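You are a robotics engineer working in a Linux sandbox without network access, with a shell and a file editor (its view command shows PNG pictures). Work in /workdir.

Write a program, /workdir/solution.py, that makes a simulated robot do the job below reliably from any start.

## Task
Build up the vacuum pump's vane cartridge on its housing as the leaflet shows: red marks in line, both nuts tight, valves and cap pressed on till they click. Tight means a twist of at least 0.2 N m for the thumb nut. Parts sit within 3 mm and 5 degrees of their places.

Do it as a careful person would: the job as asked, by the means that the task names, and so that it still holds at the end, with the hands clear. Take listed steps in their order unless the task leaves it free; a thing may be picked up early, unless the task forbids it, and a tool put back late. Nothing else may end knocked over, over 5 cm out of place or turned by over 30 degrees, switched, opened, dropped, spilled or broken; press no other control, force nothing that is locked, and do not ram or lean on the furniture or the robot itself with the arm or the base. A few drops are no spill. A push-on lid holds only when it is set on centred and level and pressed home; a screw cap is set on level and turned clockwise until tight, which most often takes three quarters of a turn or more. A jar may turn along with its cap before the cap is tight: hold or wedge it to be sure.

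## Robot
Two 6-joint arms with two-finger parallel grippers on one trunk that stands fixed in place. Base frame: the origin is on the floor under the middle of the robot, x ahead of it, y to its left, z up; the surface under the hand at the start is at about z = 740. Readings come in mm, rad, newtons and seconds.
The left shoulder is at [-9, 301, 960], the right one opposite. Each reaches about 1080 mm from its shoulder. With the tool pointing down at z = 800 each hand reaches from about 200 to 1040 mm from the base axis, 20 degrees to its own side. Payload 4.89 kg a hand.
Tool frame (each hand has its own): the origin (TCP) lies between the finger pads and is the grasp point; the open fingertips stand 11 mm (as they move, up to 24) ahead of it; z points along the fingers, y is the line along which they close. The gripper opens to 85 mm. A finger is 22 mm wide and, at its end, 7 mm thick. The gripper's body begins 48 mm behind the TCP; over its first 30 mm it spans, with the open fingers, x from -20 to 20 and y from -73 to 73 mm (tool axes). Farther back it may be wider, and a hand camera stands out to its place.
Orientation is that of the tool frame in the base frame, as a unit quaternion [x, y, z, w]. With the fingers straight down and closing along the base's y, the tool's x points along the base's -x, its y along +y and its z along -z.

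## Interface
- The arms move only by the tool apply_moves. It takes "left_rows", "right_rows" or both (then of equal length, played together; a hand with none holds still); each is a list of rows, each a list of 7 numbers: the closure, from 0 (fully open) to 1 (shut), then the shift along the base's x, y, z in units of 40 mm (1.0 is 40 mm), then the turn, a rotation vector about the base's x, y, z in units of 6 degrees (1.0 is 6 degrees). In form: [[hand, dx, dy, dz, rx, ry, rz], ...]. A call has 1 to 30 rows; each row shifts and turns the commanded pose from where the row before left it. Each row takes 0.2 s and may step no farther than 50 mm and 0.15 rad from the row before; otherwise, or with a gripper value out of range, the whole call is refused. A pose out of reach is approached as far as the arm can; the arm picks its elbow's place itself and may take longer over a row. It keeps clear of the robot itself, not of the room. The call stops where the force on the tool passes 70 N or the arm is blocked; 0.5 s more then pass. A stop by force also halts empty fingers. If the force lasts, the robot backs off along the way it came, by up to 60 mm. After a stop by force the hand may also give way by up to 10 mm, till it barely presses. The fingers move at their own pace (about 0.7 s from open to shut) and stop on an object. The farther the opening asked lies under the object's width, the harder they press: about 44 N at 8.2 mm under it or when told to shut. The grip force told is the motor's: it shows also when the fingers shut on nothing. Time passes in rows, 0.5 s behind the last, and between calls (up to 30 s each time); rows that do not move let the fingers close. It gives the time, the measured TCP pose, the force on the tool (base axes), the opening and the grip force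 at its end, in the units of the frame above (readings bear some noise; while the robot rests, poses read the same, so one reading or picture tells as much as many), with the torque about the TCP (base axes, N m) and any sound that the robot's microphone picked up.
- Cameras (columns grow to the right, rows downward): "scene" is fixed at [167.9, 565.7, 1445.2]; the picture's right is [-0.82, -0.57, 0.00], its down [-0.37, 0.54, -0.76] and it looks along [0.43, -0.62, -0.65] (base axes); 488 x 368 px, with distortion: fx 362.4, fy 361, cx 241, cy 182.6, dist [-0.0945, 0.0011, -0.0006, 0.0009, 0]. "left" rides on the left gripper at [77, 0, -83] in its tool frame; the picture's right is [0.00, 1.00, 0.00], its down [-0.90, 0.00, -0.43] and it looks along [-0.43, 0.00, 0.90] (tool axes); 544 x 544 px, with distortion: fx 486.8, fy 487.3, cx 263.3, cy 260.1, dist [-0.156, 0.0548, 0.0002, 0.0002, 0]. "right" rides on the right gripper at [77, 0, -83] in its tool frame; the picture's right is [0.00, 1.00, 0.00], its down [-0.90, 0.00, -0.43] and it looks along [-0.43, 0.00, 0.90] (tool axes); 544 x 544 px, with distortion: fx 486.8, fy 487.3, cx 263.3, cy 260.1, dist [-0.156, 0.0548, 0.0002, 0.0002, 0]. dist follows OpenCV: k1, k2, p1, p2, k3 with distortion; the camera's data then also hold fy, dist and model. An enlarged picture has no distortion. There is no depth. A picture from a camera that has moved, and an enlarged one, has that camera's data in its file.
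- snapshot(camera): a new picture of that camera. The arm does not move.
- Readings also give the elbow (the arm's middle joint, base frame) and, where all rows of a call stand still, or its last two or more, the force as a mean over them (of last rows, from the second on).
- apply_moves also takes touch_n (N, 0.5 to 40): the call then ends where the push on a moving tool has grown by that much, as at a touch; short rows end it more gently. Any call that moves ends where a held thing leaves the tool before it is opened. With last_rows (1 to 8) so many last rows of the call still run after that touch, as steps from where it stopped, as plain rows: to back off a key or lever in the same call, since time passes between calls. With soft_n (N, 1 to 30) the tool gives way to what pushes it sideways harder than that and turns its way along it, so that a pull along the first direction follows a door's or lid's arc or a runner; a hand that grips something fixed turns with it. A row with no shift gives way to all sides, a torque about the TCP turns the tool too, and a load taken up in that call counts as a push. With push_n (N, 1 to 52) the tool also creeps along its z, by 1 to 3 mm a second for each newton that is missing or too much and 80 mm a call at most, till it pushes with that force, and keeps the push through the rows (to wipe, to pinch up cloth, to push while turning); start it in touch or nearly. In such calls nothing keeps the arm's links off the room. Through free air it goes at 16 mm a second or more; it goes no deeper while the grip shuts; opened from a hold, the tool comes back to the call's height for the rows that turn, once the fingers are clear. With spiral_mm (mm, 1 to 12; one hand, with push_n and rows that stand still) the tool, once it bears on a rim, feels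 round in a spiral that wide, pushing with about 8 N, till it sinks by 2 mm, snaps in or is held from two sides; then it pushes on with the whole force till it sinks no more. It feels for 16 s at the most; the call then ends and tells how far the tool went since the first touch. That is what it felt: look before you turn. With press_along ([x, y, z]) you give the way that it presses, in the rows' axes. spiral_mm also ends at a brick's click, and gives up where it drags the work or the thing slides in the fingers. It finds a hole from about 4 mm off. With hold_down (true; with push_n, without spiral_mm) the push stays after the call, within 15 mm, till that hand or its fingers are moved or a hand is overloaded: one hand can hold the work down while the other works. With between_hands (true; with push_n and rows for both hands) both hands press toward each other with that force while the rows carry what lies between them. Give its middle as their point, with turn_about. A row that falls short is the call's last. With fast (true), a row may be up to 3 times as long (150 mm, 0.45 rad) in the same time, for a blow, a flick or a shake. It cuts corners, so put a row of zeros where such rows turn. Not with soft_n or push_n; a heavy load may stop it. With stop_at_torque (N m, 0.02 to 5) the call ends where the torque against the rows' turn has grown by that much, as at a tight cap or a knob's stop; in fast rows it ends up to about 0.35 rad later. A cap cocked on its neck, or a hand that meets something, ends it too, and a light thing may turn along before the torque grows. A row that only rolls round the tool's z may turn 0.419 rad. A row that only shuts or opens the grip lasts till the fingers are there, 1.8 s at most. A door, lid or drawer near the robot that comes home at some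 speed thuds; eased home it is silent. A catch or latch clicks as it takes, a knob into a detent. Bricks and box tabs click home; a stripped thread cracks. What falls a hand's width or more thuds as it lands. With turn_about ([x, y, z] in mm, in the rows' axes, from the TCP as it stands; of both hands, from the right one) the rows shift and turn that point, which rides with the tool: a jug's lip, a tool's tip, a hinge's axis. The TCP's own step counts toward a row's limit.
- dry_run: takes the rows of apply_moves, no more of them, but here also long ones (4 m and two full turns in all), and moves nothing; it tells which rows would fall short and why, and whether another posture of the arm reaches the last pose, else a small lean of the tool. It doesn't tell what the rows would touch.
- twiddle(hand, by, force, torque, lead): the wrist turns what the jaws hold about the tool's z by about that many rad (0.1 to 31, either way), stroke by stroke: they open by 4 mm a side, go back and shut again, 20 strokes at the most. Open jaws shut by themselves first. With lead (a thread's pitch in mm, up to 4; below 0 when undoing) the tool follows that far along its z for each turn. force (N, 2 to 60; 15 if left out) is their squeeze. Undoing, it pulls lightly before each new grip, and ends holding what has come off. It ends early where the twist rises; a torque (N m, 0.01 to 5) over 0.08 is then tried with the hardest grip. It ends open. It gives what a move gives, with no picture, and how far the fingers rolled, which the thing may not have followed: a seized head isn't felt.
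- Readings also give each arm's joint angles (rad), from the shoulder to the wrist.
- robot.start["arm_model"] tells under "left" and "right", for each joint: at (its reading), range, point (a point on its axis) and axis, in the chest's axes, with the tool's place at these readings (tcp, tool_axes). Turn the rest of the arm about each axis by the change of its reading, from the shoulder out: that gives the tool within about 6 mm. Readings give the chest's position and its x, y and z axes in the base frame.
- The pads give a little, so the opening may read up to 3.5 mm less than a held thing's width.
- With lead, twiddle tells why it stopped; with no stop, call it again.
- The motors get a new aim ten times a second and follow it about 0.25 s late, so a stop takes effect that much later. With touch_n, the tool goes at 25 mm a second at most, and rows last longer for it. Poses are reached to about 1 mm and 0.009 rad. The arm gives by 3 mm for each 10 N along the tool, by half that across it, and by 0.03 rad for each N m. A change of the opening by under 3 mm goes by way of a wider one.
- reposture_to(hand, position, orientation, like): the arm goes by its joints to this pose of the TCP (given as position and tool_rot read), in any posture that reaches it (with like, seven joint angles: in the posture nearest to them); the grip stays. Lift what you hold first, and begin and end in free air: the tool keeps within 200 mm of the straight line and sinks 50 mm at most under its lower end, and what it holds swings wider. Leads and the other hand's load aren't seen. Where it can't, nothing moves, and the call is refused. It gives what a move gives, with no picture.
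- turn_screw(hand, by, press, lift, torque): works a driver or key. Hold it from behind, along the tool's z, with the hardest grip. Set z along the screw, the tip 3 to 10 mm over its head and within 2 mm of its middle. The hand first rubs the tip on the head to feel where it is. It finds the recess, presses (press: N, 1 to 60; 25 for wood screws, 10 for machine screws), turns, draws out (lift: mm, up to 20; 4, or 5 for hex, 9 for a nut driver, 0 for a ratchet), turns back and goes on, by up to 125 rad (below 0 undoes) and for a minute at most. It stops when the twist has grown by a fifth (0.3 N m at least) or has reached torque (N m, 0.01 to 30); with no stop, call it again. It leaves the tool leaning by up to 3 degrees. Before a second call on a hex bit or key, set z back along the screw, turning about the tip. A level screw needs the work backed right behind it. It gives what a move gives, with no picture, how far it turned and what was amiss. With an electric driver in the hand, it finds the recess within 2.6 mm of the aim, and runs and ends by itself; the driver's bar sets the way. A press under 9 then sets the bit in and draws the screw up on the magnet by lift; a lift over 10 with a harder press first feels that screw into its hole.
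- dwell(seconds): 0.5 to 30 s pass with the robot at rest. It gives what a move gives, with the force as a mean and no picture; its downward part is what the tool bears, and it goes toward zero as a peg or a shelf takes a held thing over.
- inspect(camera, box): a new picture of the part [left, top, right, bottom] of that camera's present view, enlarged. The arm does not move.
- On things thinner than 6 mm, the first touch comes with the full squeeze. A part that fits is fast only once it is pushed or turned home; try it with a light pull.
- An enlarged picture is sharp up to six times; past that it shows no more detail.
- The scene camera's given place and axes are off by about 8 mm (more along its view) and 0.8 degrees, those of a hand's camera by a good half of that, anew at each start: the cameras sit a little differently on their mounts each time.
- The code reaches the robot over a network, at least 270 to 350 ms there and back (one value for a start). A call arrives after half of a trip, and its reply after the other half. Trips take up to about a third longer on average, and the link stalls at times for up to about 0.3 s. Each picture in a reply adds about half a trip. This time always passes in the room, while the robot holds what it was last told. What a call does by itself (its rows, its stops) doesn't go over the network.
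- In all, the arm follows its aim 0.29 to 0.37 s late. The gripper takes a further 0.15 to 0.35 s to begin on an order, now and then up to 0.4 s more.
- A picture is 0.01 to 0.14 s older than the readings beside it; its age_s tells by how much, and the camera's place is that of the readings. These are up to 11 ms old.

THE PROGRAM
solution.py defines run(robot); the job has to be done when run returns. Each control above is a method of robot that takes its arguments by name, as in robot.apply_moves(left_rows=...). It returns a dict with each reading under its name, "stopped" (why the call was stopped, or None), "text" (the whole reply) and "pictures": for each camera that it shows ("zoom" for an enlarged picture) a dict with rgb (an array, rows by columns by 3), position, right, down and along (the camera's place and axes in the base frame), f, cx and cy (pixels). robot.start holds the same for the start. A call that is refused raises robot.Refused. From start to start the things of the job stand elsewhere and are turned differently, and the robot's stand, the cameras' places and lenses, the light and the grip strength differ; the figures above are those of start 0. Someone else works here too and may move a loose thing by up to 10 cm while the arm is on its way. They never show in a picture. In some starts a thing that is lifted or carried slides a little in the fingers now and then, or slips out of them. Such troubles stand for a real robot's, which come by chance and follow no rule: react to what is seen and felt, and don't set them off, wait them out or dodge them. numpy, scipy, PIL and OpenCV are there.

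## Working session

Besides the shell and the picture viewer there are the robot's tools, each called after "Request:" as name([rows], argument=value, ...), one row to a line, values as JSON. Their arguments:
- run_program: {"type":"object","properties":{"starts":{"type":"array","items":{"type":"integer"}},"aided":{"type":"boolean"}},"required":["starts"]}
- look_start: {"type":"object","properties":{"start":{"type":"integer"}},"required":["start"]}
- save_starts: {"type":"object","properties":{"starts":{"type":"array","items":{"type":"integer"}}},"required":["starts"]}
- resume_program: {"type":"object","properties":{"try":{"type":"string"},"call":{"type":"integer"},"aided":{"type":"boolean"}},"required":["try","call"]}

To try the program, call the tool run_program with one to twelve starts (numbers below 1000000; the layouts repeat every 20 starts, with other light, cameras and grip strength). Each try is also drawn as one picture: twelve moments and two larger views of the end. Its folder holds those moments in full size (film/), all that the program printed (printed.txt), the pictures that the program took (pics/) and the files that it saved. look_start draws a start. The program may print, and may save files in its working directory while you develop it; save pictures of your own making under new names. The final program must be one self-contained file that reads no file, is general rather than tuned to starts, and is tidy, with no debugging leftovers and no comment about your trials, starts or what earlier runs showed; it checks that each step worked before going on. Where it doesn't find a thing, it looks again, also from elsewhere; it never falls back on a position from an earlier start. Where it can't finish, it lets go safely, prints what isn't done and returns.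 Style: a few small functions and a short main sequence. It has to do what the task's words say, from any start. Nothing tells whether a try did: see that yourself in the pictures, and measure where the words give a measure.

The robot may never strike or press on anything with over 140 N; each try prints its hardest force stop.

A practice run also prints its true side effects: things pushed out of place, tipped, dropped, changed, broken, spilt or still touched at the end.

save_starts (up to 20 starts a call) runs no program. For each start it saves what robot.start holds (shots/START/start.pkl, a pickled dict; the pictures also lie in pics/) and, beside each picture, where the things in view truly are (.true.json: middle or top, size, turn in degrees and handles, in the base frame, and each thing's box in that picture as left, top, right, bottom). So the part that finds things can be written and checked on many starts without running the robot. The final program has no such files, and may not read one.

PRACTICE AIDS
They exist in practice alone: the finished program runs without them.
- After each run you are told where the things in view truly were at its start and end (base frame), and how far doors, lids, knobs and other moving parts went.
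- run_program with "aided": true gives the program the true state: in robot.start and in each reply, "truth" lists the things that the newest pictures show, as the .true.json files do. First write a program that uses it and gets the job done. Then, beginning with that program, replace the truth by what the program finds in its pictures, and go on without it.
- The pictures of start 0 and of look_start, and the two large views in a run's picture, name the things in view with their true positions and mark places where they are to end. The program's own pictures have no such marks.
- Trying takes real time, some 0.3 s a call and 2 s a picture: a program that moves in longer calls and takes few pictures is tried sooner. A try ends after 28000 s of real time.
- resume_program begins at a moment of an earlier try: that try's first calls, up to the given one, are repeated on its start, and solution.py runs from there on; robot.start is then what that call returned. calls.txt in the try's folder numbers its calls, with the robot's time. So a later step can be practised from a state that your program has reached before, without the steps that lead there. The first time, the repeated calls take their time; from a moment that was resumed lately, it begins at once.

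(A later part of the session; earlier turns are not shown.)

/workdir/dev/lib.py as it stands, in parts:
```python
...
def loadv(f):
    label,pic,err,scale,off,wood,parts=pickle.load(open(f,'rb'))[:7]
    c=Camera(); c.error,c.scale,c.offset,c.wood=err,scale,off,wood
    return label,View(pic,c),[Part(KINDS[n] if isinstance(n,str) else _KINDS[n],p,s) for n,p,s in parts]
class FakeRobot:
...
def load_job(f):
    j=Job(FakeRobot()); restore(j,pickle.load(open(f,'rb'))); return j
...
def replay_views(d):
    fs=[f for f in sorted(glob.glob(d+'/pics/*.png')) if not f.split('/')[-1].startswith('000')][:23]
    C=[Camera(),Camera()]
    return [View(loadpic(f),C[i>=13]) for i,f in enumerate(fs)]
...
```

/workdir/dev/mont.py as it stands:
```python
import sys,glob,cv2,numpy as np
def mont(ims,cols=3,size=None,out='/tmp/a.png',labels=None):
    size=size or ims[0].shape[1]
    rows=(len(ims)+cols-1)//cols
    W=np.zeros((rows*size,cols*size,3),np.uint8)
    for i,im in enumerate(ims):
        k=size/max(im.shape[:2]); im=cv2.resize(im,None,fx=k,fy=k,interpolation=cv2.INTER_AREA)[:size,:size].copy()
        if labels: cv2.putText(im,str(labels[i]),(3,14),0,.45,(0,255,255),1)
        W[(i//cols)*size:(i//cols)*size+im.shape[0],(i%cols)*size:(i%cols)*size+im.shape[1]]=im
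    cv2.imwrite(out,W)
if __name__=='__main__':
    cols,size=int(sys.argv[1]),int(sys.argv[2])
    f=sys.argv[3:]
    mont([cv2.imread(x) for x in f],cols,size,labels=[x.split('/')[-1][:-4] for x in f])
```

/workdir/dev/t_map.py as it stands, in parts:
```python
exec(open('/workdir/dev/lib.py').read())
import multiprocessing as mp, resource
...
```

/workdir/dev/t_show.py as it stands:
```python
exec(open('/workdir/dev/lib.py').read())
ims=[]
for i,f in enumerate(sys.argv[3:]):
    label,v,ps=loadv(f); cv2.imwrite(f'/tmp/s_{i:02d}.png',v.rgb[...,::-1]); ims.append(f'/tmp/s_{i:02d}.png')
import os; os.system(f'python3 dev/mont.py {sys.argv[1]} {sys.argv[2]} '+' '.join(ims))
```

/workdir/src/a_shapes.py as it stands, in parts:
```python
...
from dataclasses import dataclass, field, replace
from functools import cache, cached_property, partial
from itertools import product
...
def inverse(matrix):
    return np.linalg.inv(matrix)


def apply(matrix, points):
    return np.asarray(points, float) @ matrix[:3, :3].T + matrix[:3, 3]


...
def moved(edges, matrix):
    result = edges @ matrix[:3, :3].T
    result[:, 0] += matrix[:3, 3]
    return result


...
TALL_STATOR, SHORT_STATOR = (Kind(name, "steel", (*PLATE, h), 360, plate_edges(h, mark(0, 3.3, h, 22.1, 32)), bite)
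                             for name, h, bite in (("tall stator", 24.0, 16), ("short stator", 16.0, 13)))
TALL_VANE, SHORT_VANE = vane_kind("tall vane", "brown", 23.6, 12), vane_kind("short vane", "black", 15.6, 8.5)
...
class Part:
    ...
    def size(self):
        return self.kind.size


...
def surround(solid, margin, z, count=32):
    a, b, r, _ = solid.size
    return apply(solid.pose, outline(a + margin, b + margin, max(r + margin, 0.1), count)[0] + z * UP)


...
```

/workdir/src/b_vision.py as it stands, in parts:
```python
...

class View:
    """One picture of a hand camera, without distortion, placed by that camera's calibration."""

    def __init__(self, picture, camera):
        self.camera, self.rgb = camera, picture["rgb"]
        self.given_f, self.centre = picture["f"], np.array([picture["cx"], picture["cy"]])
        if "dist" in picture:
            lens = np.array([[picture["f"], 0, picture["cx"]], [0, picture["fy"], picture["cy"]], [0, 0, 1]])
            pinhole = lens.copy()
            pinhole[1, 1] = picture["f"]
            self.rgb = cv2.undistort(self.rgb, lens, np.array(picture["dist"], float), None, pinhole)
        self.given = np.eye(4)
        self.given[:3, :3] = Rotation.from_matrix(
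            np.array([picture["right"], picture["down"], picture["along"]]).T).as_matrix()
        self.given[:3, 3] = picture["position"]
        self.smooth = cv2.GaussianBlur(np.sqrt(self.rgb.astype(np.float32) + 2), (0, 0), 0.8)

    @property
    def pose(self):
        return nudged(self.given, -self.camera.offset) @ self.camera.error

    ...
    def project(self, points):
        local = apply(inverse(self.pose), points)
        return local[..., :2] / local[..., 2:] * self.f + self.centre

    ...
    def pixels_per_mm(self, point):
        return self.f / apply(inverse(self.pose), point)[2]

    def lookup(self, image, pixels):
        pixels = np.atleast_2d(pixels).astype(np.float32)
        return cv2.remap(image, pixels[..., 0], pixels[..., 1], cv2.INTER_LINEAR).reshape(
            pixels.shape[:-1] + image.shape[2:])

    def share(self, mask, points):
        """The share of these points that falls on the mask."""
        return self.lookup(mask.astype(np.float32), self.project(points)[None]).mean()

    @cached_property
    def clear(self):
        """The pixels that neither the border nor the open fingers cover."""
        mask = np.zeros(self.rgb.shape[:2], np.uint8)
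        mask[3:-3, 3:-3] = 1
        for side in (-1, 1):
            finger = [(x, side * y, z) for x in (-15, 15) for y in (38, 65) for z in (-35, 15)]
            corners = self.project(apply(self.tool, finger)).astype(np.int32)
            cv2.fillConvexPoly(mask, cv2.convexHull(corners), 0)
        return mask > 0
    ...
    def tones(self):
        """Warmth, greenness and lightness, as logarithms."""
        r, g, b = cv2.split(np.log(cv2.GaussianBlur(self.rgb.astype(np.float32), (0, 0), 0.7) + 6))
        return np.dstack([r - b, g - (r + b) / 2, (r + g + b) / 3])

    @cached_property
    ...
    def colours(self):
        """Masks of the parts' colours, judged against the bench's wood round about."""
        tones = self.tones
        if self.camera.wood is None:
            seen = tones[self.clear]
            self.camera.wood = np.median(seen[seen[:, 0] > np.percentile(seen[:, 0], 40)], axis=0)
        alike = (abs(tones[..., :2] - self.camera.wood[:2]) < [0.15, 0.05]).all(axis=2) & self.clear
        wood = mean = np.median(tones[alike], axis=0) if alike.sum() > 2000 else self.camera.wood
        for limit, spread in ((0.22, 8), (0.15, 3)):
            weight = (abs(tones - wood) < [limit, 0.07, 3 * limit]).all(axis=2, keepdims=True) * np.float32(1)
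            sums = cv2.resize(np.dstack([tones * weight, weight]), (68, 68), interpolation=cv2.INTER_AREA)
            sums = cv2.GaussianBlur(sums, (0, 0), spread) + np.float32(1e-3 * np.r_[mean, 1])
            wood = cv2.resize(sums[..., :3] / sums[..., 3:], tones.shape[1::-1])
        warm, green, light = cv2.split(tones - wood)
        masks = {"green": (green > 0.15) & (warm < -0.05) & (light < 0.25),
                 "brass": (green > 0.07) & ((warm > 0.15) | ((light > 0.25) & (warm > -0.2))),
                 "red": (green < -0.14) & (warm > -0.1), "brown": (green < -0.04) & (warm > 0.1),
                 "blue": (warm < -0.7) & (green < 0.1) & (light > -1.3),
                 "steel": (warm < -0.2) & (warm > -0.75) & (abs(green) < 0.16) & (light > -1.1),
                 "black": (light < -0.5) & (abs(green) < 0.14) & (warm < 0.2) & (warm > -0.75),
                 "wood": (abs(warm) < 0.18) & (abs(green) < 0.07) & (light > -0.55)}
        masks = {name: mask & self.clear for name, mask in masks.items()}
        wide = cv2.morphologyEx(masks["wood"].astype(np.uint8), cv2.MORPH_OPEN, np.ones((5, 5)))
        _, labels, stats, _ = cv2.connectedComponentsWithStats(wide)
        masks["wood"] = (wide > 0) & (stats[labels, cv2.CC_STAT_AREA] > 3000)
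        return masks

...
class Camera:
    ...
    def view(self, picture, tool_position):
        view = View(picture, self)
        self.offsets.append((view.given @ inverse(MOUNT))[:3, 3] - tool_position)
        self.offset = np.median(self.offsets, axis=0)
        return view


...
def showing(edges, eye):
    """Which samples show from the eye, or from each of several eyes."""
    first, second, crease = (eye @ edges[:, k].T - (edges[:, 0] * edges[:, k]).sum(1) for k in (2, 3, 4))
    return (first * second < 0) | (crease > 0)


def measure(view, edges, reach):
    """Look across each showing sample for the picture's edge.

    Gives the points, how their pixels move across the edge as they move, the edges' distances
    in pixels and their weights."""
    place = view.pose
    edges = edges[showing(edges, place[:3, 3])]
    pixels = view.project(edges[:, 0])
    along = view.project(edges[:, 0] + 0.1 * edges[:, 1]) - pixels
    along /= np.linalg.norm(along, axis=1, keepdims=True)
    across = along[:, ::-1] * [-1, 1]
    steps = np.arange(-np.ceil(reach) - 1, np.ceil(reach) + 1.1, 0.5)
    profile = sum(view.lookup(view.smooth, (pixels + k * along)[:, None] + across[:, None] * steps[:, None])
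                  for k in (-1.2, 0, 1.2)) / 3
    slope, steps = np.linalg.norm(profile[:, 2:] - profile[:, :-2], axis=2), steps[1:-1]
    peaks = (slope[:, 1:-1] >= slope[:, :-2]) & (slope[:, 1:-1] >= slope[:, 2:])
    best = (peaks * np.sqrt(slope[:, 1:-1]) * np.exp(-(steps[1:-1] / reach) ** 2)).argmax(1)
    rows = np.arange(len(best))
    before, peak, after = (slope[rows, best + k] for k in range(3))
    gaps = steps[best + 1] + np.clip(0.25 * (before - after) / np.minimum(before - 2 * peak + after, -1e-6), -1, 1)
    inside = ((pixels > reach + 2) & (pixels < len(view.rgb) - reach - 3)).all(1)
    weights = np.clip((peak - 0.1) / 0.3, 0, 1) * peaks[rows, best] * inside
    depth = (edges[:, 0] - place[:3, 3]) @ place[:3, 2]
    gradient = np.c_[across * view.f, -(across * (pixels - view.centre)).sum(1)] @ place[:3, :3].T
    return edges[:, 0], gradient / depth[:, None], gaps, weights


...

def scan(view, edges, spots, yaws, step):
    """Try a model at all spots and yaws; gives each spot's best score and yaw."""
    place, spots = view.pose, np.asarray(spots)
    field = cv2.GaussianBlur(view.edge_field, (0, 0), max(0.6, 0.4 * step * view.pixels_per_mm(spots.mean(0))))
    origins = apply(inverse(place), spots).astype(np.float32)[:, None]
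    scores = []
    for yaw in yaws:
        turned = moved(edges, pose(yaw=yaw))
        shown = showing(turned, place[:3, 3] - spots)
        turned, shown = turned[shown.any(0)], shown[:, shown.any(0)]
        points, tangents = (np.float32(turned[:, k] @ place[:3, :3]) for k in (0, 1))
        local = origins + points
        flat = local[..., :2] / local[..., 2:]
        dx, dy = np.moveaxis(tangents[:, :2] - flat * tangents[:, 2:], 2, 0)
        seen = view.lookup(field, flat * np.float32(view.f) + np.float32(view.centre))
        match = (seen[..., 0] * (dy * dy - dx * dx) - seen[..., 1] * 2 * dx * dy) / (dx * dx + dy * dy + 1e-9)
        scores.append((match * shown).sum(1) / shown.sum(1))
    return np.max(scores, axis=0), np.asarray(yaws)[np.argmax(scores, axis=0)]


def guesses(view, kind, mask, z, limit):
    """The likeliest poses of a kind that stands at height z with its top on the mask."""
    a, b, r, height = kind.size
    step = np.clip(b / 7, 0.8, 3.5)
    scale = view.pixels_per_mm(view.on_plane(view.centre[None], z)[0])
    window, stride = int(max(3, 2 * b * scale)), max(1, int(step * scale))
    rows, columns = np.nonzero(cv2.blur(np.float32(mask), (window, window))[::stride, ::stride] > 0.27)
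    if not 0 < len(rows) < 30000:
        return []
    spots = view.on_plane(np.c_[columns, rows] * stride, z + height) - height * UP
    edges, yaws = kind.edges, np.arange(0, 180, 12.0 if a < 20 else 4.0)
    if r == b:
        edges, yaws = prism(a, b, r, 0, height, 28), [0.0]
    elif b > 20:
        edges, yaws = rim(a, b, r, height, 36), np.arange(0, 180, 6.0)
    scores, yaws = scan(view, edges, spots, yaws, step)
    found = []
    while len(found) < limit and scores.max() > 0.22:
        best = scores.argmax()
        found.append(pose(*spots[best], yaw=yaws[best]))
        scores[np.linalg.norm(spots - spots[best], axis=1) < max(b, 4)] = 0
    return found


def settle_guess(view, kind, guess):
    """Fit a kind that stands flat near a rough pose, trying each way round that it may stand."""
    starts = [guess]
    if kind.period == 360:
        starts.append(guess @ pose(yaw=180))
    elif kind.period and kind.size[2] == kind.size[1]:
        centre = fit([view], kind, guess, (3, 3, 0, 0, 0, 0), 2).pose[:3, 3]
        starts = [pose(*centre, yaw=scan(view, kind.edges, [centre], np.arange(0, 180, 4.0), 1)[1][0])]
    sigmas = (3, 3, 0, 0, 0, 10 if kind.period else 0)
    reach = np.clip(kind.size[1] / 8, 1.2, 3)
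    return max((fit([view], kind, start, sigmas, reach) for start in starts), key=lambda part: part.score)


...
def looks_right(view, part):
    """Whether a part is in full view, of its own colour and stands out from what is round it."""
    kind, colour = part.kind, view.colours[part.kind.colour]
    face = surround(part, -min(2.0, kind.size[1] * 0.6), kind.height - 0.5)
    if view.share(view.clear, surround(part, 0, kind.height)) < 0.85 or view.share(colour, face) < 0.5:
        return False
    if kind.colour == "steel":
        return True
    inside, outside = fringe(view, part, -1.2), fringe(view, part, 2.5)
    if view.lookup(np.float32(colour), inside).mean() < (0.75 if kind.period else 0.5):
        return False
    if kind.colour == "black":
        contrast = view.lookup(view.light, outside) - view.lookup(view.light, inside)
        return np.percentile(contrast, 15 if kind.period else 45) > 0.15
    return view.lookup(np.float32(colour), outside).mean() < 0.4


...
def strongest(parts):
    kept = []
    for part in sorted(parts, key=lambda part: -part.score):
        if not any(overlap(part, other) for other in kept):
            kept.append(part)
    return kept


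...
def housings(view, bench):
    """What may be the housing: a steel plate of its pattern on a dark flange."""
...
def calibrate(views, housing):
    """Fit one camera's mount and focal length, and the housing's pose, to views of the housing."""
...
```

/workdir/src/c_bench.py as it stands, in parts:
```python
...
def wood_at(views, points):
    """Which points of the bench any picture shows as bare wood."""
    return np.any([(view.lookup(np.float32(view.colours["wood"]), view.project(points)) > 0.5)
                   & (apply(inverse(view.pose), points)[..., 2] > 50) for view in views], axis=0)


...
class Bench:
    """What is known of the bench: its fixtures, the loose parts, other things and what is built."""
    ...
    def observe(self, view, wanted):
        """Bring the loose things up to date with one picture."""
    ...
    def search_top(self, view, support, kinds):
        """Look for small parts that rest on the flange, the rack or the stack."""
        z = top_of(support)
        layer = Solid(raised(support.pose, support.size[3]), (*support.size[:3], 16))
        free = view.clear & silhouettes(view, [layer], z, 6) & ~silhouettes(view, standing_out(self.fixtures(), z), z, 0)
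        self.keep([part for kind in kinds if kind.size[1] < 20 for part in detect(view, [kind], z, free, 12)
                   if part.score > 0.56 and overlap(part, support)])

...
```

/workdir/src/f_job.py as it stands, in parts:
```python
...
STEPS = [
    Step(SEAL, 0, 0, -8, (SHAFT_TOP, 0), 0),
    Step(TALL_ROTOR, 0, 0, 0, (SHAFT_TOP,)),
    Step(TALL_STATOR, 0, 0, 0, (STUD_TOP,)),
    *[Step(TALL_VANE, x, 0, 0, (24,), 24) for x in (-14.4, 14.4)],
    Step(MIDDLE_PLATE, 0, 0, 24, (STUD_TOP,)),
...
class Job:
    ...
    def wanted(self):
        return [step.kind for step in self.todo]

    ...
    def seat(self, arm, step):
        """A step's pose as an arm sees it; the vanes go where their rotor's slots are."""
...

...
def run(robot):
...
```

View /tmp/a.png

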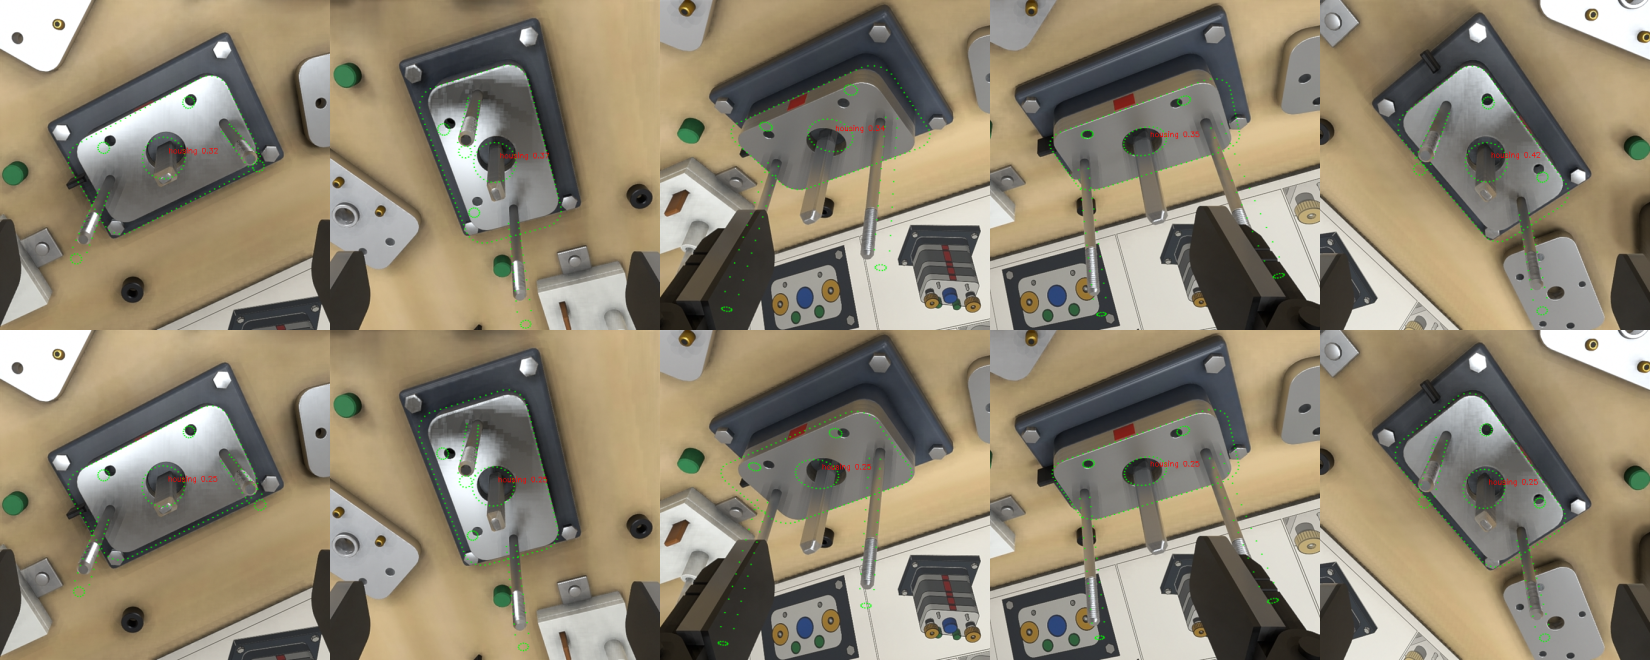

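```bash
cd /workdir && python3 - <<'EOF'
p='src/a_shapes.py'; s=open(p).read()
s=s.replace("from functools import cache, cached_property, partial","from functools import cached_property, lru_cache, partial")
open(p,'w').write(s)
p='src/e_plan.py'; s=open(p).read()
s=s.replace("@cache\n","@lru_cache(maxsize=30)\n")
open(p,'w').write(s)
p='src/b_vision.py'; s=open(p).read()
s=s.replace('''        self.smooth = cv2.GaussianBlur(np.sqrt(self.rgb.astype(np.float32) + 2), (0, 0), 0.8)
''','')
s=s.replace('''    def lookup(self, image, pixels):
        pixels = np.atleast_2d(pixels).astype(np.float32)
        return cv2.remap(image, pixels[..., 0], pixels[..., 1], cv2.INTER_LINEAR).reshape(
            pixels.shape[:-1] + image.shape[2:])

    def share(self, mask, points):
        """The share of these points that falls on the mask."""
        return self.lookup(mask.astype(np.float32), self.project(points)[None]).mean()
''','''    def share(self, mask, points):
        """The share of these points that falls on the mask."""
        return lookup(mask, self.project(points)[None]).mean()
''')
s=s.replace('''class View:
''','''def lookup(image, pixels):
    """An image's values at rows of pixels."""
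    if image.dtype == bool:
        return cv2.remap(image.view(np.uint8), np.float32(pixels), None, cv2.INTER_NEAREST)
    return cv2.remap(image, np.float32(pixels), None, cv2.INTER_LINEAR)


@lru_cache(maxsize=5)
def smoothed(view):
    return cv2.GaussianBlur(np.sqrt(view.rgb.astype(np.float32) + 2), (0, 0), 0.8)


@lru_cache(maxsize=3)
def edge_field(view, blur=0.0):
    """The edges' direction as a doubled angle, of length near 1 on an edge."""
    if blur:
        return cv2.GaussianBlur(edge_field(view), (0, 0), blur)
    dx, dy = (cv2.Sobel(smoothed(view), cv2.CV_32F, i, 1 - i, scale=1 / 8) for i in (1, 0))
    xx, yy, xy = (cv2.transform(first * second, np.ones((1, 3))) for first, second in ((dx, dx), (dy, dy), (dx, dy)))
    return np.dstack([xx - yy, 2 * xy]) / (xx + yy + 0.08)[..., None]


class View:
''')
a=s.index("    @cached_property\n    def tones"); b=s.index("    @cached_property\n    def colours")
s=s[:a]+'''    def lightness(self, pixels):
        return np.log(lookup(smoothed(self), pixels) ** 2 + 4).mean(-1)

'''+s[b:]
s=s.replace('''        tones = self.tones
''','''        r, g, b = cv2.split(np.log(cv2.GaussianBlur(self.rgb.astype(np.float32), (0, 0), 0.7) + 6))
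        tones = np.dstack([r - b, g - (r + b) / 2, (r + g + b) / 3])  # warmth, greenness, lightness
''')
a=s.index("    @cached_property\n    def edge_field"); b=s.index("\nMOUNT =")
s=s[:a]+s[b:]
s=s.replace("view.lookup(view.smooth, ","lookup(smoothed(view), ")
s=s.replace("view.lookup(np.float32(colour), ","lookup(colour, ")
s=s.replace("view.lookup(view.light, outside) - view.lookup(view.light, inside)","view.lightness(outside) - view.lightness(inside)")
a=s.index("def scan("); b=s.index("def guesses(")
s=s[:a]+'''def matches(view, field, edges, spots):
    """How well a model's edges run along the picture's when it stands at each of some spots."""
    place = view.pose
    shown = showing(edges, place[:3, 3] - spots)
    edges, shown = edges[shown.any(0)], shown[:, shown.any(0)]
    points, tangents = (np.float32(edges[:, k] @ place[:3, :3]).T[:, None] for k in (0, 1))
    x, y, z = np.float32(apply(inverse(place), spots)).T[..., None] + points
    x, y = x / z, y / z
    dx, dy = tangents[0] - x * tangents[2], tangents[1] - y * tangents[2]
    seen = lookup(field, np.dstack([v * float(view.f) + float(centre) for v, centre in zip((x, y), view.centre)]))
    match = (seen[..., 0] * (dy * dy - dx * dx) - seen[..., 1] * 2 * dx * dy) / (dx * dx + dy * dy + 1e-9)
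    return (match * shown).sum(1) / shown.sum(1)


def scan(view, edges, spots, yaws, step):
    """Try a model at all spots and yaws; gives each spot's best score and yaw."""
    field = edge_field(view, round(max(0.6, 0.4 * step * view.pixels_per_mm(spots.mean(0))), 1))
    scores = [np.concatenate([matches(view, field, moved(edges, pose(yaw=yaw)), some)
                              for some in np.array_split(spots, len(spots) // 1000 + 1)]) for yaw in yaws]
    return np.max(scores, axis=0), np.asarray(yaws)[np.argmax(scores, axis=0)]


'''+s[b:]
s=s.replace("scan(view, kind.edges, [centre], ","scan(view, kind.edges, centre[None], ")
open(p,'w').write(s)
p='src/c_bench.py'; s=open(p).read()
s=s.replace('''(view.lookup(np.float32(view.colours["wood"]), view.project(points)) > 0.5)''','''(lookup(view.colours["wood"], view.project(points)) > 0)''')
open(p,'w').write(s)
EOF
grep -n "view.lookup\|\.tones\|\.light\b\|\.smooth\b" src/*.py
cat > /tmp/prof.py <<'EOF'
exec(open('/workdir/dev/lib.py').read())
import cProfile,pstats,resource
def go():
    A=replay_views('runs/013_start23'); V=A[:8]+A[13:18]
    h=strongest([p for v in V[:8] for p in housings(v,740.)])[0]
    H=calibrate(A[8:13],h.pose); L=calibrate(A[18:],H.pose)
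    j=Job(FakeRobot(3)); j.bench=b=Bench(H.pose,V)
    for v in V+A[8:13]+A[18:]: b.observe(v,j.wanted())
    for v in A[8:13]+A[18:]: b.search_top(v,b.flange,[SHORT_VANE])
cProfile.run('go()','/tmp/p'); pstats.Stats('/tmp/p').sort_stats('cumtime').print_stats(32); print(resource.getrusage(0).ru_maxrss//1024)
EOF
export OMP_NUM_THREADS=1 OPENBLAS_NUM_THREADS=1; python3 /tmp/prof.py | cut -c1-140
```

```text
Tue Dec 22 00:19:35 2026    /tmp/p

         5700931 function calls (5691990 primitive calls) in 57.539 seconds

   Ordered by: cumulative time
   List reduced from 419 to 32 due to restriction <32>

   ncalls  tottime  percall  cumtime  percall filename:lineno(function)
        1    0.000    0.000   57.544   57.544 {built-in method builtins.exec}
        1    0.000    0.000   57.544   57.544 <string>:1(<module>)
        1    0.001    0.001   57.543   57.543 /tmp/prof.py:3(go)
      230    0.026    0.000   41.251    0.179 /workdir/src/b_vision.py:304(detect)
      214    0.219    0.001   28.773    0.134 /workdir/src/b_vision.py:212(scan)
      238    0.156    0.001   27.288    0.115 /workdir/src/b_vision.py:220(guesses)
       23    0.023    0.001   25.697    1.117 /workdir/src/c_bench.py:115(observe)
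     8051   11.949    0.001   24.894    0.003 /workdir/src/b_vision.py:198(matches)
9583/6951    0.018    0.000   16.984    0.002 {built-in method builtins.max}
      992    0.379    0.000   15.975    0.016 /workdir/src/b_vision.py:181(fit)
      503    0.016    0.000   15.651    0.031 /workdir/src/b_vision.py:257(identify)
     1151    0.017    0.000   15.450    0.013 /workdir/src/b_vision.py:261(<genexpr>)
      648    0.012    0.000   15.350    0.024 /workdir/src/b_vision.py:244(settle_guess)
     1516    0.007    0.000   13.222    0.009 /workdir/src/b_vision.py:254(<genexpr>)
       10    0.002    0.000   12.983    1.298 /workdir/src/c_bench.py:151(search_top)
        1    0.000    0.000   10.766   10.766 /workdir/src/c_bench.py:47(__init__)
     6060    1.943    0.000    9.676    0.002 /workdir/src/b_vision.py:139(measure)
    28047    0.302    0.000    6.096    0.000 /workdir/src/b_vision.py:4(lookup)
    28047    5.784    0.000    5.784    0.000 {remap}
        8    0.005    0.001    5.529    0.691 /workdir/src/b_vision.py:340(housings)
    14111    1.147    0.000    5.401    0.000 /workdir/src/b_vision.py:133(showing)
    56444    3.692    0.000    4.254    0.000 /workdir/src/b_vision.py:135(<genexpr>)
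        1    0.048    0.048    3.683    3.683 /workdir/src/c_bench.py:16(find_leaflet)
     6143    0.194    0.000    3.302    0.001 {built-in method builtins.sum}
     4972    1.468    0.000    3.193    0.001 /workdir/src/b_vision.py:166(solve)
    24240    1.616    0.000    3.108    0.000 /workdir/src/b_vision.py:151(<genexpr>)
   118399    2.959    0.000    2.959    0.000 {method 'reduce' of 'numpy.ufunc' objects}
      124    2.668    0.022    2.926    0.024 /workdir/src/c_bench.py:22(bare)
     5778    0.529    0.000    2.581    0.000 /workdir/src/a_shapes.py:79(outline)
     5169    0.078    0.000    2.477    0.000 /workdir/src/a_shapes.py:278(surround)
       23    1.067    0.046    2.379    0.103 /workdir/src/b_vision.py:84(colours)


236
```

```bash
cd /workdir && python3 dev/t_show.py 4 400 runs/013_start32/v0{51,52,35,38,12,15,03,47}.pkl; grep -n "T:" runs/013_start32/printed.txt | grep "short vane" | cut -c1-50,130-300; sed -n 358,366p runs/013_start32/calls.txt
```

```text
86:c232 647s search short vane [((6.25, 1.95, 0.5,0)]
87:c233 647s search short vane [((6.25, 1.95, 0.5,0)]
88:c235 657s search short vane [((6.25, 1.95, 0.5,943., -334.,  739.]), 0.66)] [v31] T:[([614.0, -256.0, 748.0], 0), ([943.0, -333.0, 748.0], 0)]
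98:c264 744s check short vane False [0.72 0.2  0.4)]
106:c285 802s check short vane True [0.15 0.02 0.0
358 1022.0 s apply_moves
359 1023.1 s snapshot
360 1027.3 s apply_moves
361 1028.5 s inspect
362 1031.1 s apply_moves
363 1033.5 s apply_moves
364 1035.9 s apply_moves
365 1038.8 s apply_moves
366 1043.8 s apply_moves
```

View /tmp/a.png

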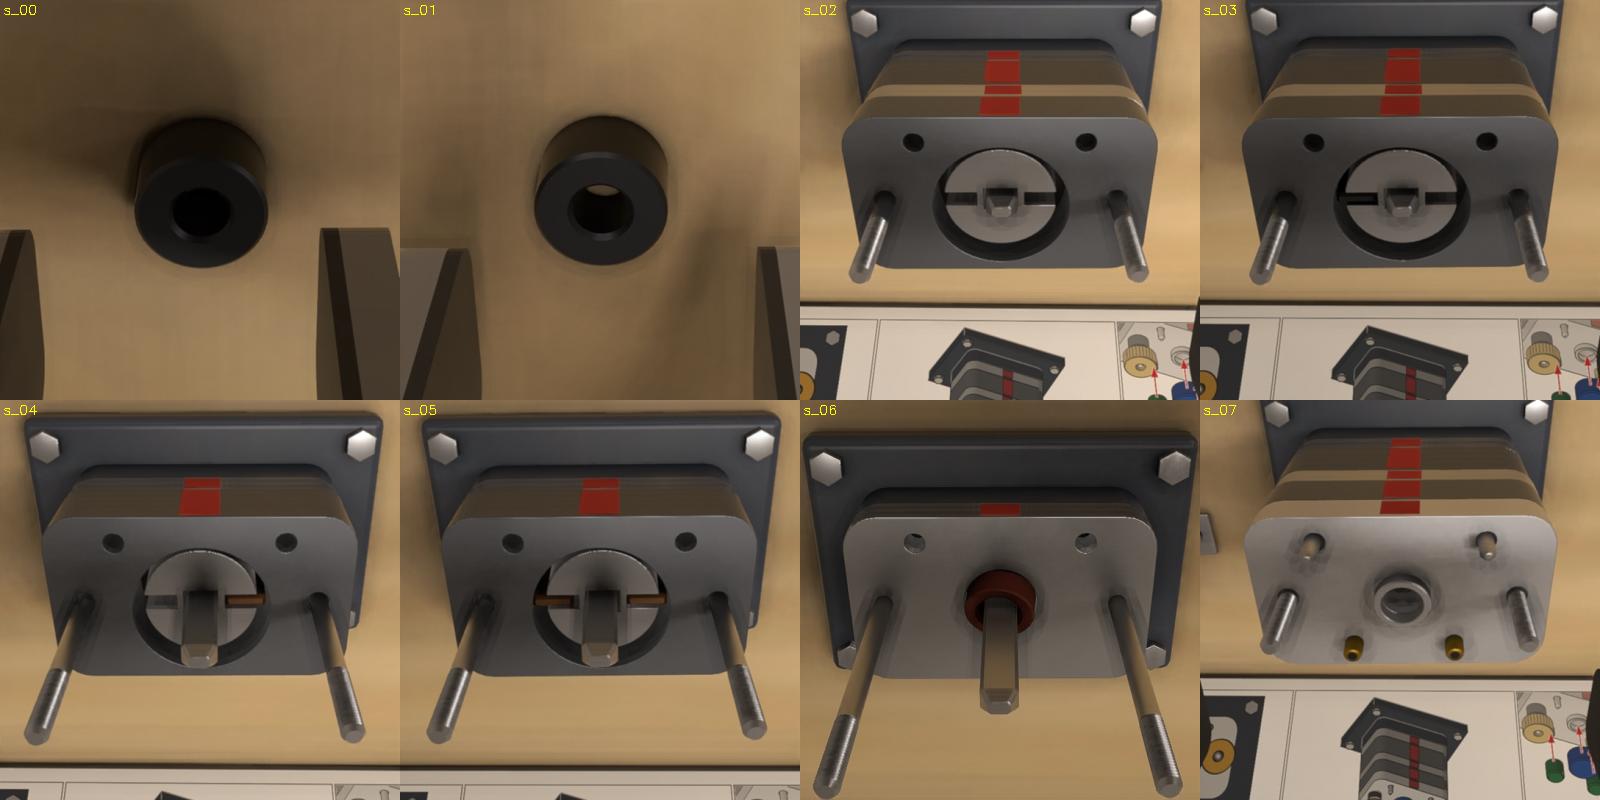

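```bash
cd /workdir && grep -h -A8 "step 0 shaft" runs/013_start32/printed.txt | cut -c1-220; grep -h "check tall rotor\|check shaft" runs/013_start*/printed.txt | cut -c1-200; python3 dev/t_show.py 3 520 runs/013_start{32,27,23}/v003.pkl runs/013_start{32,27,23}/v002.pkl
```

```text
c48 85s == step 0 shaft seal 
c52 95s look shaft seal 8 left [835.2  160.11 739.18] [0.48 0.17 0.  ] 0.93 [v1]
c56 106s gripped 21.90 room 6.00 grip [ 0.    0.   27.54] 0 35 slip [ 0.18 -0.13 -0.64] 
c58 110s in hand 21.90 [-0.35 -0.   -0.36] [ 0.44 -0.84  0.02] 0.67 [-1.13 -0.05  2.93] [ 0.03  8.12 -0.03] 0.46  [v2]
c63 124s off by [-0.68  0.16 -0.7 ] [-0.04 -0.11  0.03] 
c65 131s off by [-0.18  0.16 -1.2 ] [-0.04 -0.11  0.03] 
c66 133s lowered 0.84 
c70 143s check shaft seal True [-0.13 -0.32 -0.64] 0.00 0.31 [v3] T:[([816.0, -60.0, 781.0], 20)]
c70 143s rotor [0. 0.] -0.00 
c69 135s check shaft seal True [ 0.26 -0.42 -0.21] 0.00 0.53 [v3] T:[([716.0, -60.0, 775.0], 0)]
c87 190s check tall rotor True [-0.05 -1.2   1.21] 0.10 0.76 [v6] T:[([716.0, -60.0, 792.0], 0)]
c67 136s check shaft seal True [ 0.03 -0.08 -1.44] 0.00 0.58 [v3] T:[([716.0, -160.0, 775.0], 0)]
c84 186s check tall rotor True [ 0.35 -1.19  1.5 ] 0.18 0.65 [v6] T:[([716.0, -160.0, 792.0], 0)]
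c70 143s check shaft seal True [-0.13 -0.32 -0.64] 0.00 0.31 [v3] T:[([816.0, -60.0, 781.0], 20)]
c89 202s check tall rotor True [ 0.37 -0.98  1.68] -0.04 0.74 [v6] T:[([816.0, -60.0, 792.0], 0)]
```

View /tmp/a.png

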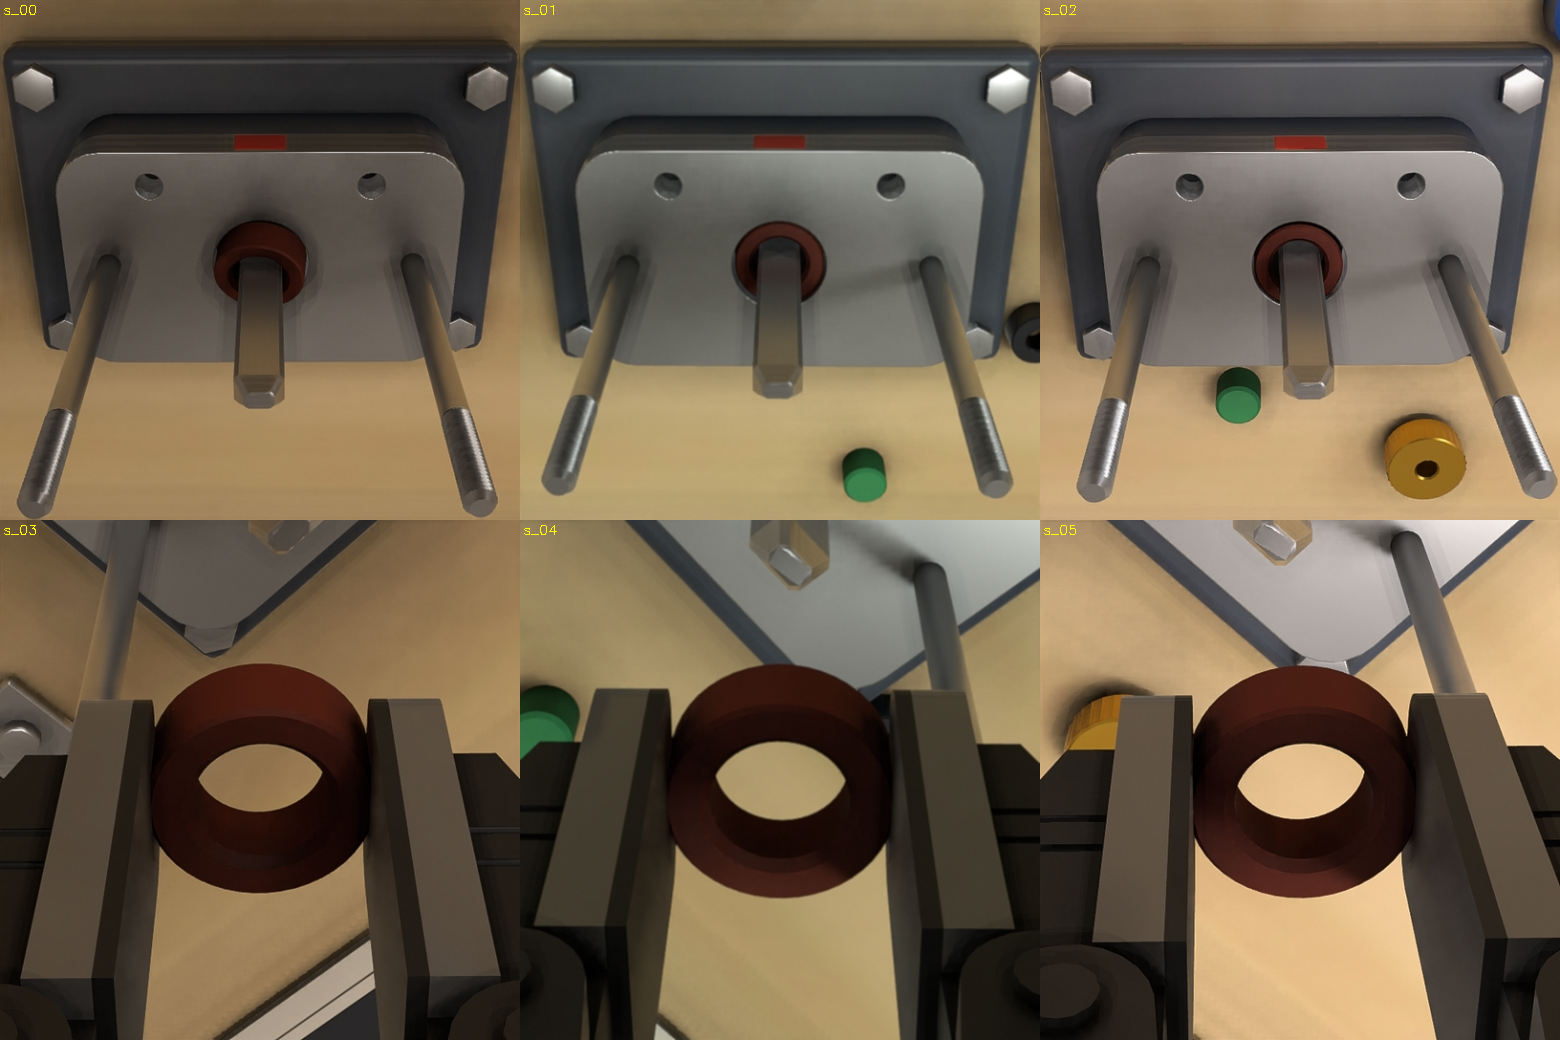

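```bash
cd /workdir && cat > /tmp/t1.py <<'EOF'
exec(open('/workdir/dev/lib.py').read())
for d in ('013_start23','013_start27','013_start32','010_start16'):
    H=load_job(sorted(glob.glob(f'runs/{d}/state_*'))[0]).arms if d[:3]=='013' else None
    if not H: continue
    for f in sorted(glob.glob(f'runs/{d}/v*.pkl')):
        label,v,ps=loadv(f)
        if label!='check': continue
        k=ps[0].kind; seat=ps[1].pose
        st=[s for s in STEPS if s.kind is k][0]
        h=min((a.housing for a in H),key=lambda h:abs(h[2,3]+st.z-seat[2,3]))
        s=f'{d[-2:]} {f[-8:-4]} {k.name}: '
        def col(kind,P):
            p=Part(kind,P); pts=surround(p,-min(2.0,kind.size[1]*.6),kind.height-.3)
            return f"{v.share(v.colours[kind.colour],pts):.2f}"
        if k.colour!='steel' and 'vane' not in k.name: s+=col(k,seat)
        for kind,z,ks in ((TALL_VANE,0,(TALL_STATOR,TALL_VANE)),(SHORT_VANE,34,(SHORT_STATOR,SHORT_VANE))):
            if k in ks:
                for x in (-14.4,14.4):
                    P=h@pose(x,0,z); top=apply(P,[(a,b,kind.height) for a in np.linspace(-4,4,9) for b in (-.7,0,.7)])
                    L=lambda pts: np.median(v.lightness(v.project(pts)[None]))
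                    s+=f" [{col(kind,P)} L {L(top):.2f} rotor {L(apply(h,[(a,b,z+kind.height) for a in (-9,9) for b in (-9,-6)])):.2f} stator {L(apply(h,[(a,-14,z+kind.height) for a in (-40,-30,30,40)])):.2f} wood {v.camera.wood[2]:.2f}]"
        if s[-2:]!=': ': print(s)
EOF
export OMP_NUM_THREADS=1 OPENBLAS_NUM_THREADS=1; python3 /tmp/t1.py
```

```text
23 v003 shaft seal: 0.78
23 v009 tall stator:  [0.00 L 3.92 rotor 4.62 stator 4.21 wood 5.05] [0.00 L 3.95 rotor 4.62 stator 4.21 wood 5.05]
23 v011 tall vane:  [0.00 L 4.01 rotor 4.69 stator 4.43 wood 5.03] [0.00 L 4.02 rotor 4.69 stator 4.43 wood 5.03]
23 v014 tall vane:  [0.00 L 4.04 rotor 4.71 stator 4.44 wood 5.03] [0.53 L 3.96 rotor 4.71 stator 4.44 wood 5.03]
23 v023 short stator:  [1.00 L 3.47 rotor 4.65 stator 4.09 wood 5.05] [1.00 L 3.64 rotor 4.65 stator 4.09 wood 5.05]
23 v026 short vane:  [0.97 L 3.59 rotor 4.74 stator 4.34 wood 5.03] [1.00 L 3.82 rotor 4.74 stator 4.34 wood 5.03]
23 v035 short vane:  [1.00 L 3.54 rotor 4.77 stator 4.32 wood 5.03] [1.00 L 3.63 rotor 4.77 stator 4.32 wood 5.03]
23 v047 spacer collar: 0.94
23 v050 spacer collar: 0.88
23 v053 thumb nut: 1.00
23 v056 thumb nut: 0.81
23 v058 thumb nut: 0.81
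23 v060 thumb nut: 0.72
23 v062 thumb nut: 0.88
23 v064 thumb nut: 0.84
23 v066 thumb nut: 0.84
23 v068 thumb nut: 0.81
23 v071 bearing cap: 1.00
23 v074 exhaust valve: 1.00
23 v076 exhaust valve: 0.00
23 v095 exhaust valve: 1.00
27 v003 shaft seal: 0.81
27 v009 tall stator:  [0.00 L 3.82 rotor 4.40 stator 4.21 wood 4.79] [0.00 L 3.85 rotor 4.40 stator 4.21 wood 4.79]
27 v012 tall vane:  [0.97 L 4.00 rotor 4.40 stator 4.20 wood 4.79] [0.00 L 3.82 rotor 4.40 stator 4.20 wood 4.79]
27 v015 tall vane:  [0.94 L 3.96 rotor 4.38 stator 4.20 wood 4.79] [0.56 L 3.63 rotor 4.38 stator 4.20 wood 4.79]
27 v026 short stator:  [1.00 L 3.69 rotor 4.45 stator 4.05 wood 4.79] [1.00 L 3.55 rotor 4.45 stator 4.05 wood 4.79]
27 v029 short vane:  [1.00 L 3.12 rotor 4.44 stator 4.04 wood 4.79] [1.00 L 3.55 rotor 4.44 stator 4.04 wood 4.79]
27 v032 short vane:  [1.00 L 3.36 rotor 4.47 stator 4.09 wood 4.79] [1.00 L 3.20 rotor 4.47 stator 4.09 wood 4.79]
27 v045 spacer collar: 0.97
27 v048 spacer collar: 0.91
27 v051 thumb nut: 0.88
27 v056 thumb nut: 1.00
27 v059 bearing cap: 1.00
27 v062 exhaust valve: 1.00
27 v065 exhaust valve: 1.00
32 v003 shaft seal: 0.78
32 v009 tall stator:  [0.00 L 3.87 rotor 4.51 stator 4.25 wood 4.84] [0.00 L 3.92 rotor 4.51 stator 4.25 wood 4.84]
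32 v012 tall vane:  [0.75 L 4.02 rotor 4.49 stator 4.27 wood 4.84] [0.00 L 3.89 rotor 4.49 stator 4.27 wood 4.84]
32 v015 tall vane:  [0.81 L 4.02 rotor 4.46 stator 4.27 wood 4.84] [0.53 L 3.64 rotor 4.46 stator 4.27 wood 4.84]
32 v028 short stator:  [1.00 L 3.34 rotor 4.58 stator 4.01 wood 4.88] [1.00 L 3.37 rotor 4.58 stator 4.01 wood 4.88]
32 v035 short vane:  [1.00 L 3.48 rotor 4.64 stator 4.26 wood 4.84] [1.00 L 3.47 rotor 4.64 stator 4.26 wood 4.84]
32 v038 short vane:  [1.00 L 3.31 rotor 4.53 stator 4.08 wood 4.84] [1.00 L 3.24 rotor 4.53 stator 4.08 wood 4.84]
32 v050 spacer collar: 0.97
32 v054 spacer collar: 0.91
32 v057 thumb nut: 0.88
32 v060 thumb nut: 1.00
32 v063 bearing cap: 1.00
32 v066 exhaust valve: 1.00
32 v069 exhaust valve: 1.00
```

```bash
cd /workdir && cat > /tmp/t1.py <<'EOF'
exec(open('/workdir/dev/lib.py').read())
ims=[];lab=[]
for d,vs in (('013_start23',(23,26,35)),('013_start27',(26,29,32)),('013_start32',(28,35,38))):
    H=load_job(sorted(glob.glob(f'runs/{d}/state_*'))[0]).arms
    for n in vs:
        label,v,ps=loadv(f'runs/{d}/v{n:03d}.pkl')
        h=min((a.housing for a in H),key=lambda h:abs(h[2,3]+34-ps[1].pose[2,3]))
        g=np.dstack([*np.mgrid[-12:12:.1,-26:26:.1][::-1],np.full((240,520),49.6)])
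        im=lookup(v.rgb,v.project(apply(h,g)))
        ims.append(np.uint8(np.clip(255*(im[...,::-1]/160.)**.6,0,255))); lab.append(f'{d[-2:]} {n}')
W=np.vstack([np.hstack(ims[i:i+3]) for i in (0,3,6)]); cv2.imwrite('/tmp/a.png',W)
EOF
export OMP_NUM_THREADS=1 OPENBLAS_NUM_THREADS=1; python3 /tmp/t1.py
```

```text
(no output)
```

View /tmp/a.png

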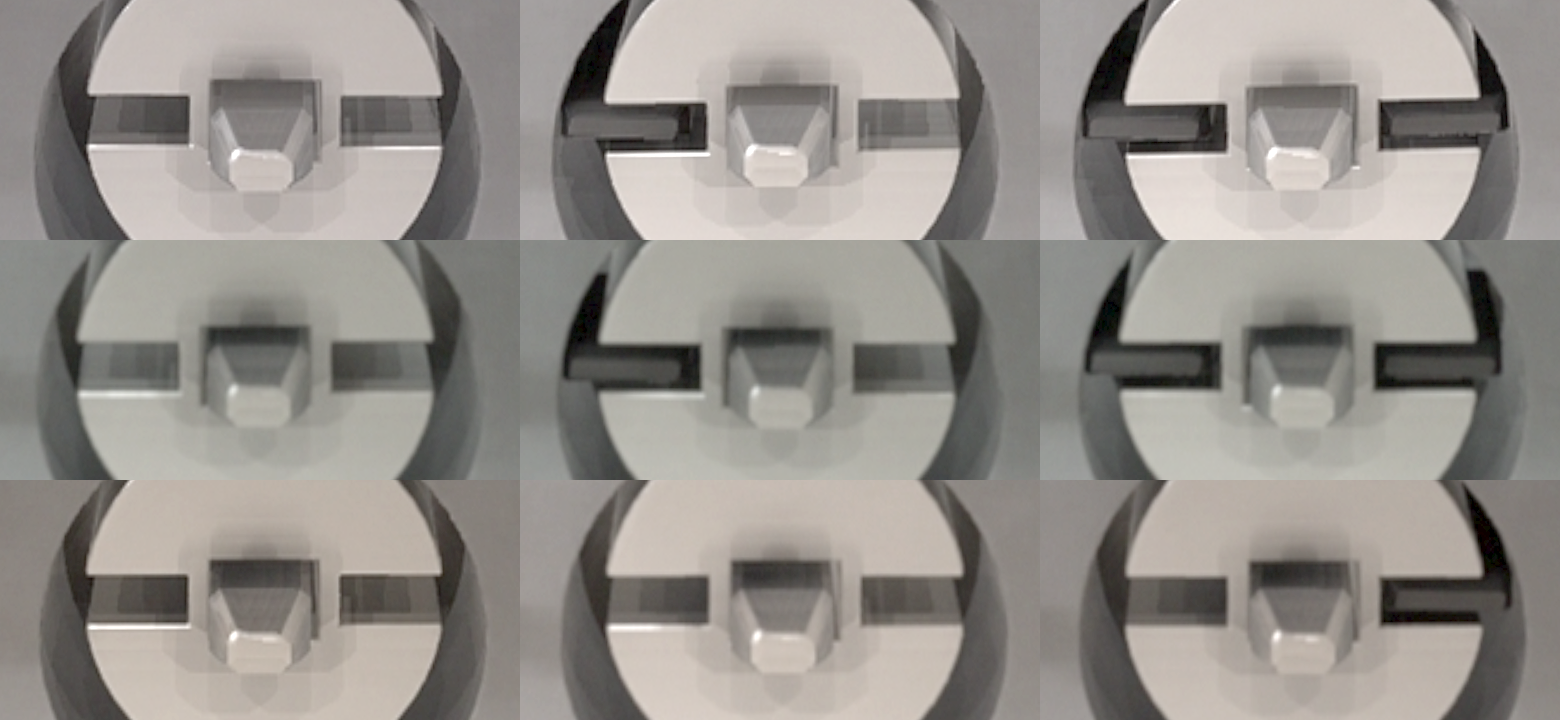

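```bash
cd /workdir && cat > /tmp/t1.py <<'EOF'
exec(open('/workdir/dev/lib.py').read())
for d,vs in (('013_start23',(23,26,35)),('013_start27',(26,29,32)),('013_start32',(28,35,38))):
    H=load_job(sorted(glob.glob(f'runs/{d}/state_*'))[0]).arms
    for n in vs:
        label,v,ps=loadv(f'runs/{d}/v{n:03d}.pkl')
        h=min((a.housing for a in H),key=lambda h:abs(h[2,3]+34-ps[1].pose[2,3]))
        s=f'{d[-2:]} {n}'
        for sg in (-1,1):
            L=v.lightness(v.project(apply(h,np.dstack([*np.meshgrid(sg*np.linspace(12.5,16,8),np.linspace(-3,3,25)),np.full((25,8),49.6)]))))
            R=v.lightness(v.project(apply(h,np.dstack([*np.meshgrid(sg*np.linspace(8,13,4),[-7,-5,5,7]),np.full((4,4),49.6)]))))
            s+=f'   {np.percentile(L,10)-np.median(R):.2f} {np.median(L.min(0))-np.median(R):.2f} ({np.median(R):.2f})'
        print(s)
EOF
export OMP_NUM_THREADS=1 OPENBLAS_NUM_THREADS=1; python3 /tmp/t1.py
```

```text
23 23   -1.16 -1.08 (4.67)   -0.97 -0.99 (4.63)
23 26   -1.83 -2.10 (4.77)   -0.90 -0.93 (4.73)
23 35   -2.16 -2.30 (4.81)   -1.68 -1.78 (4.76)
27 26   -0.80 -0.81 (4.48)   -0.86 -0.74 (4.44)
27 29   -1.74 -1.89 (4.47)   -0.86 -0.79 (4.43)
27 32   -2.03 -2.25 (4.52)   -1.91 -2.05 (4.47)
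32 28   -1.22 -1.14 (4.61)   -1.17 -1.20 (4.57)
32 35   -1.15 -1.05 (4.68)   -1.14 -1.15 (4.63)
32 38   -1.21 -1.14 (4.57)   -2.17 -2.46 (4.51)
```

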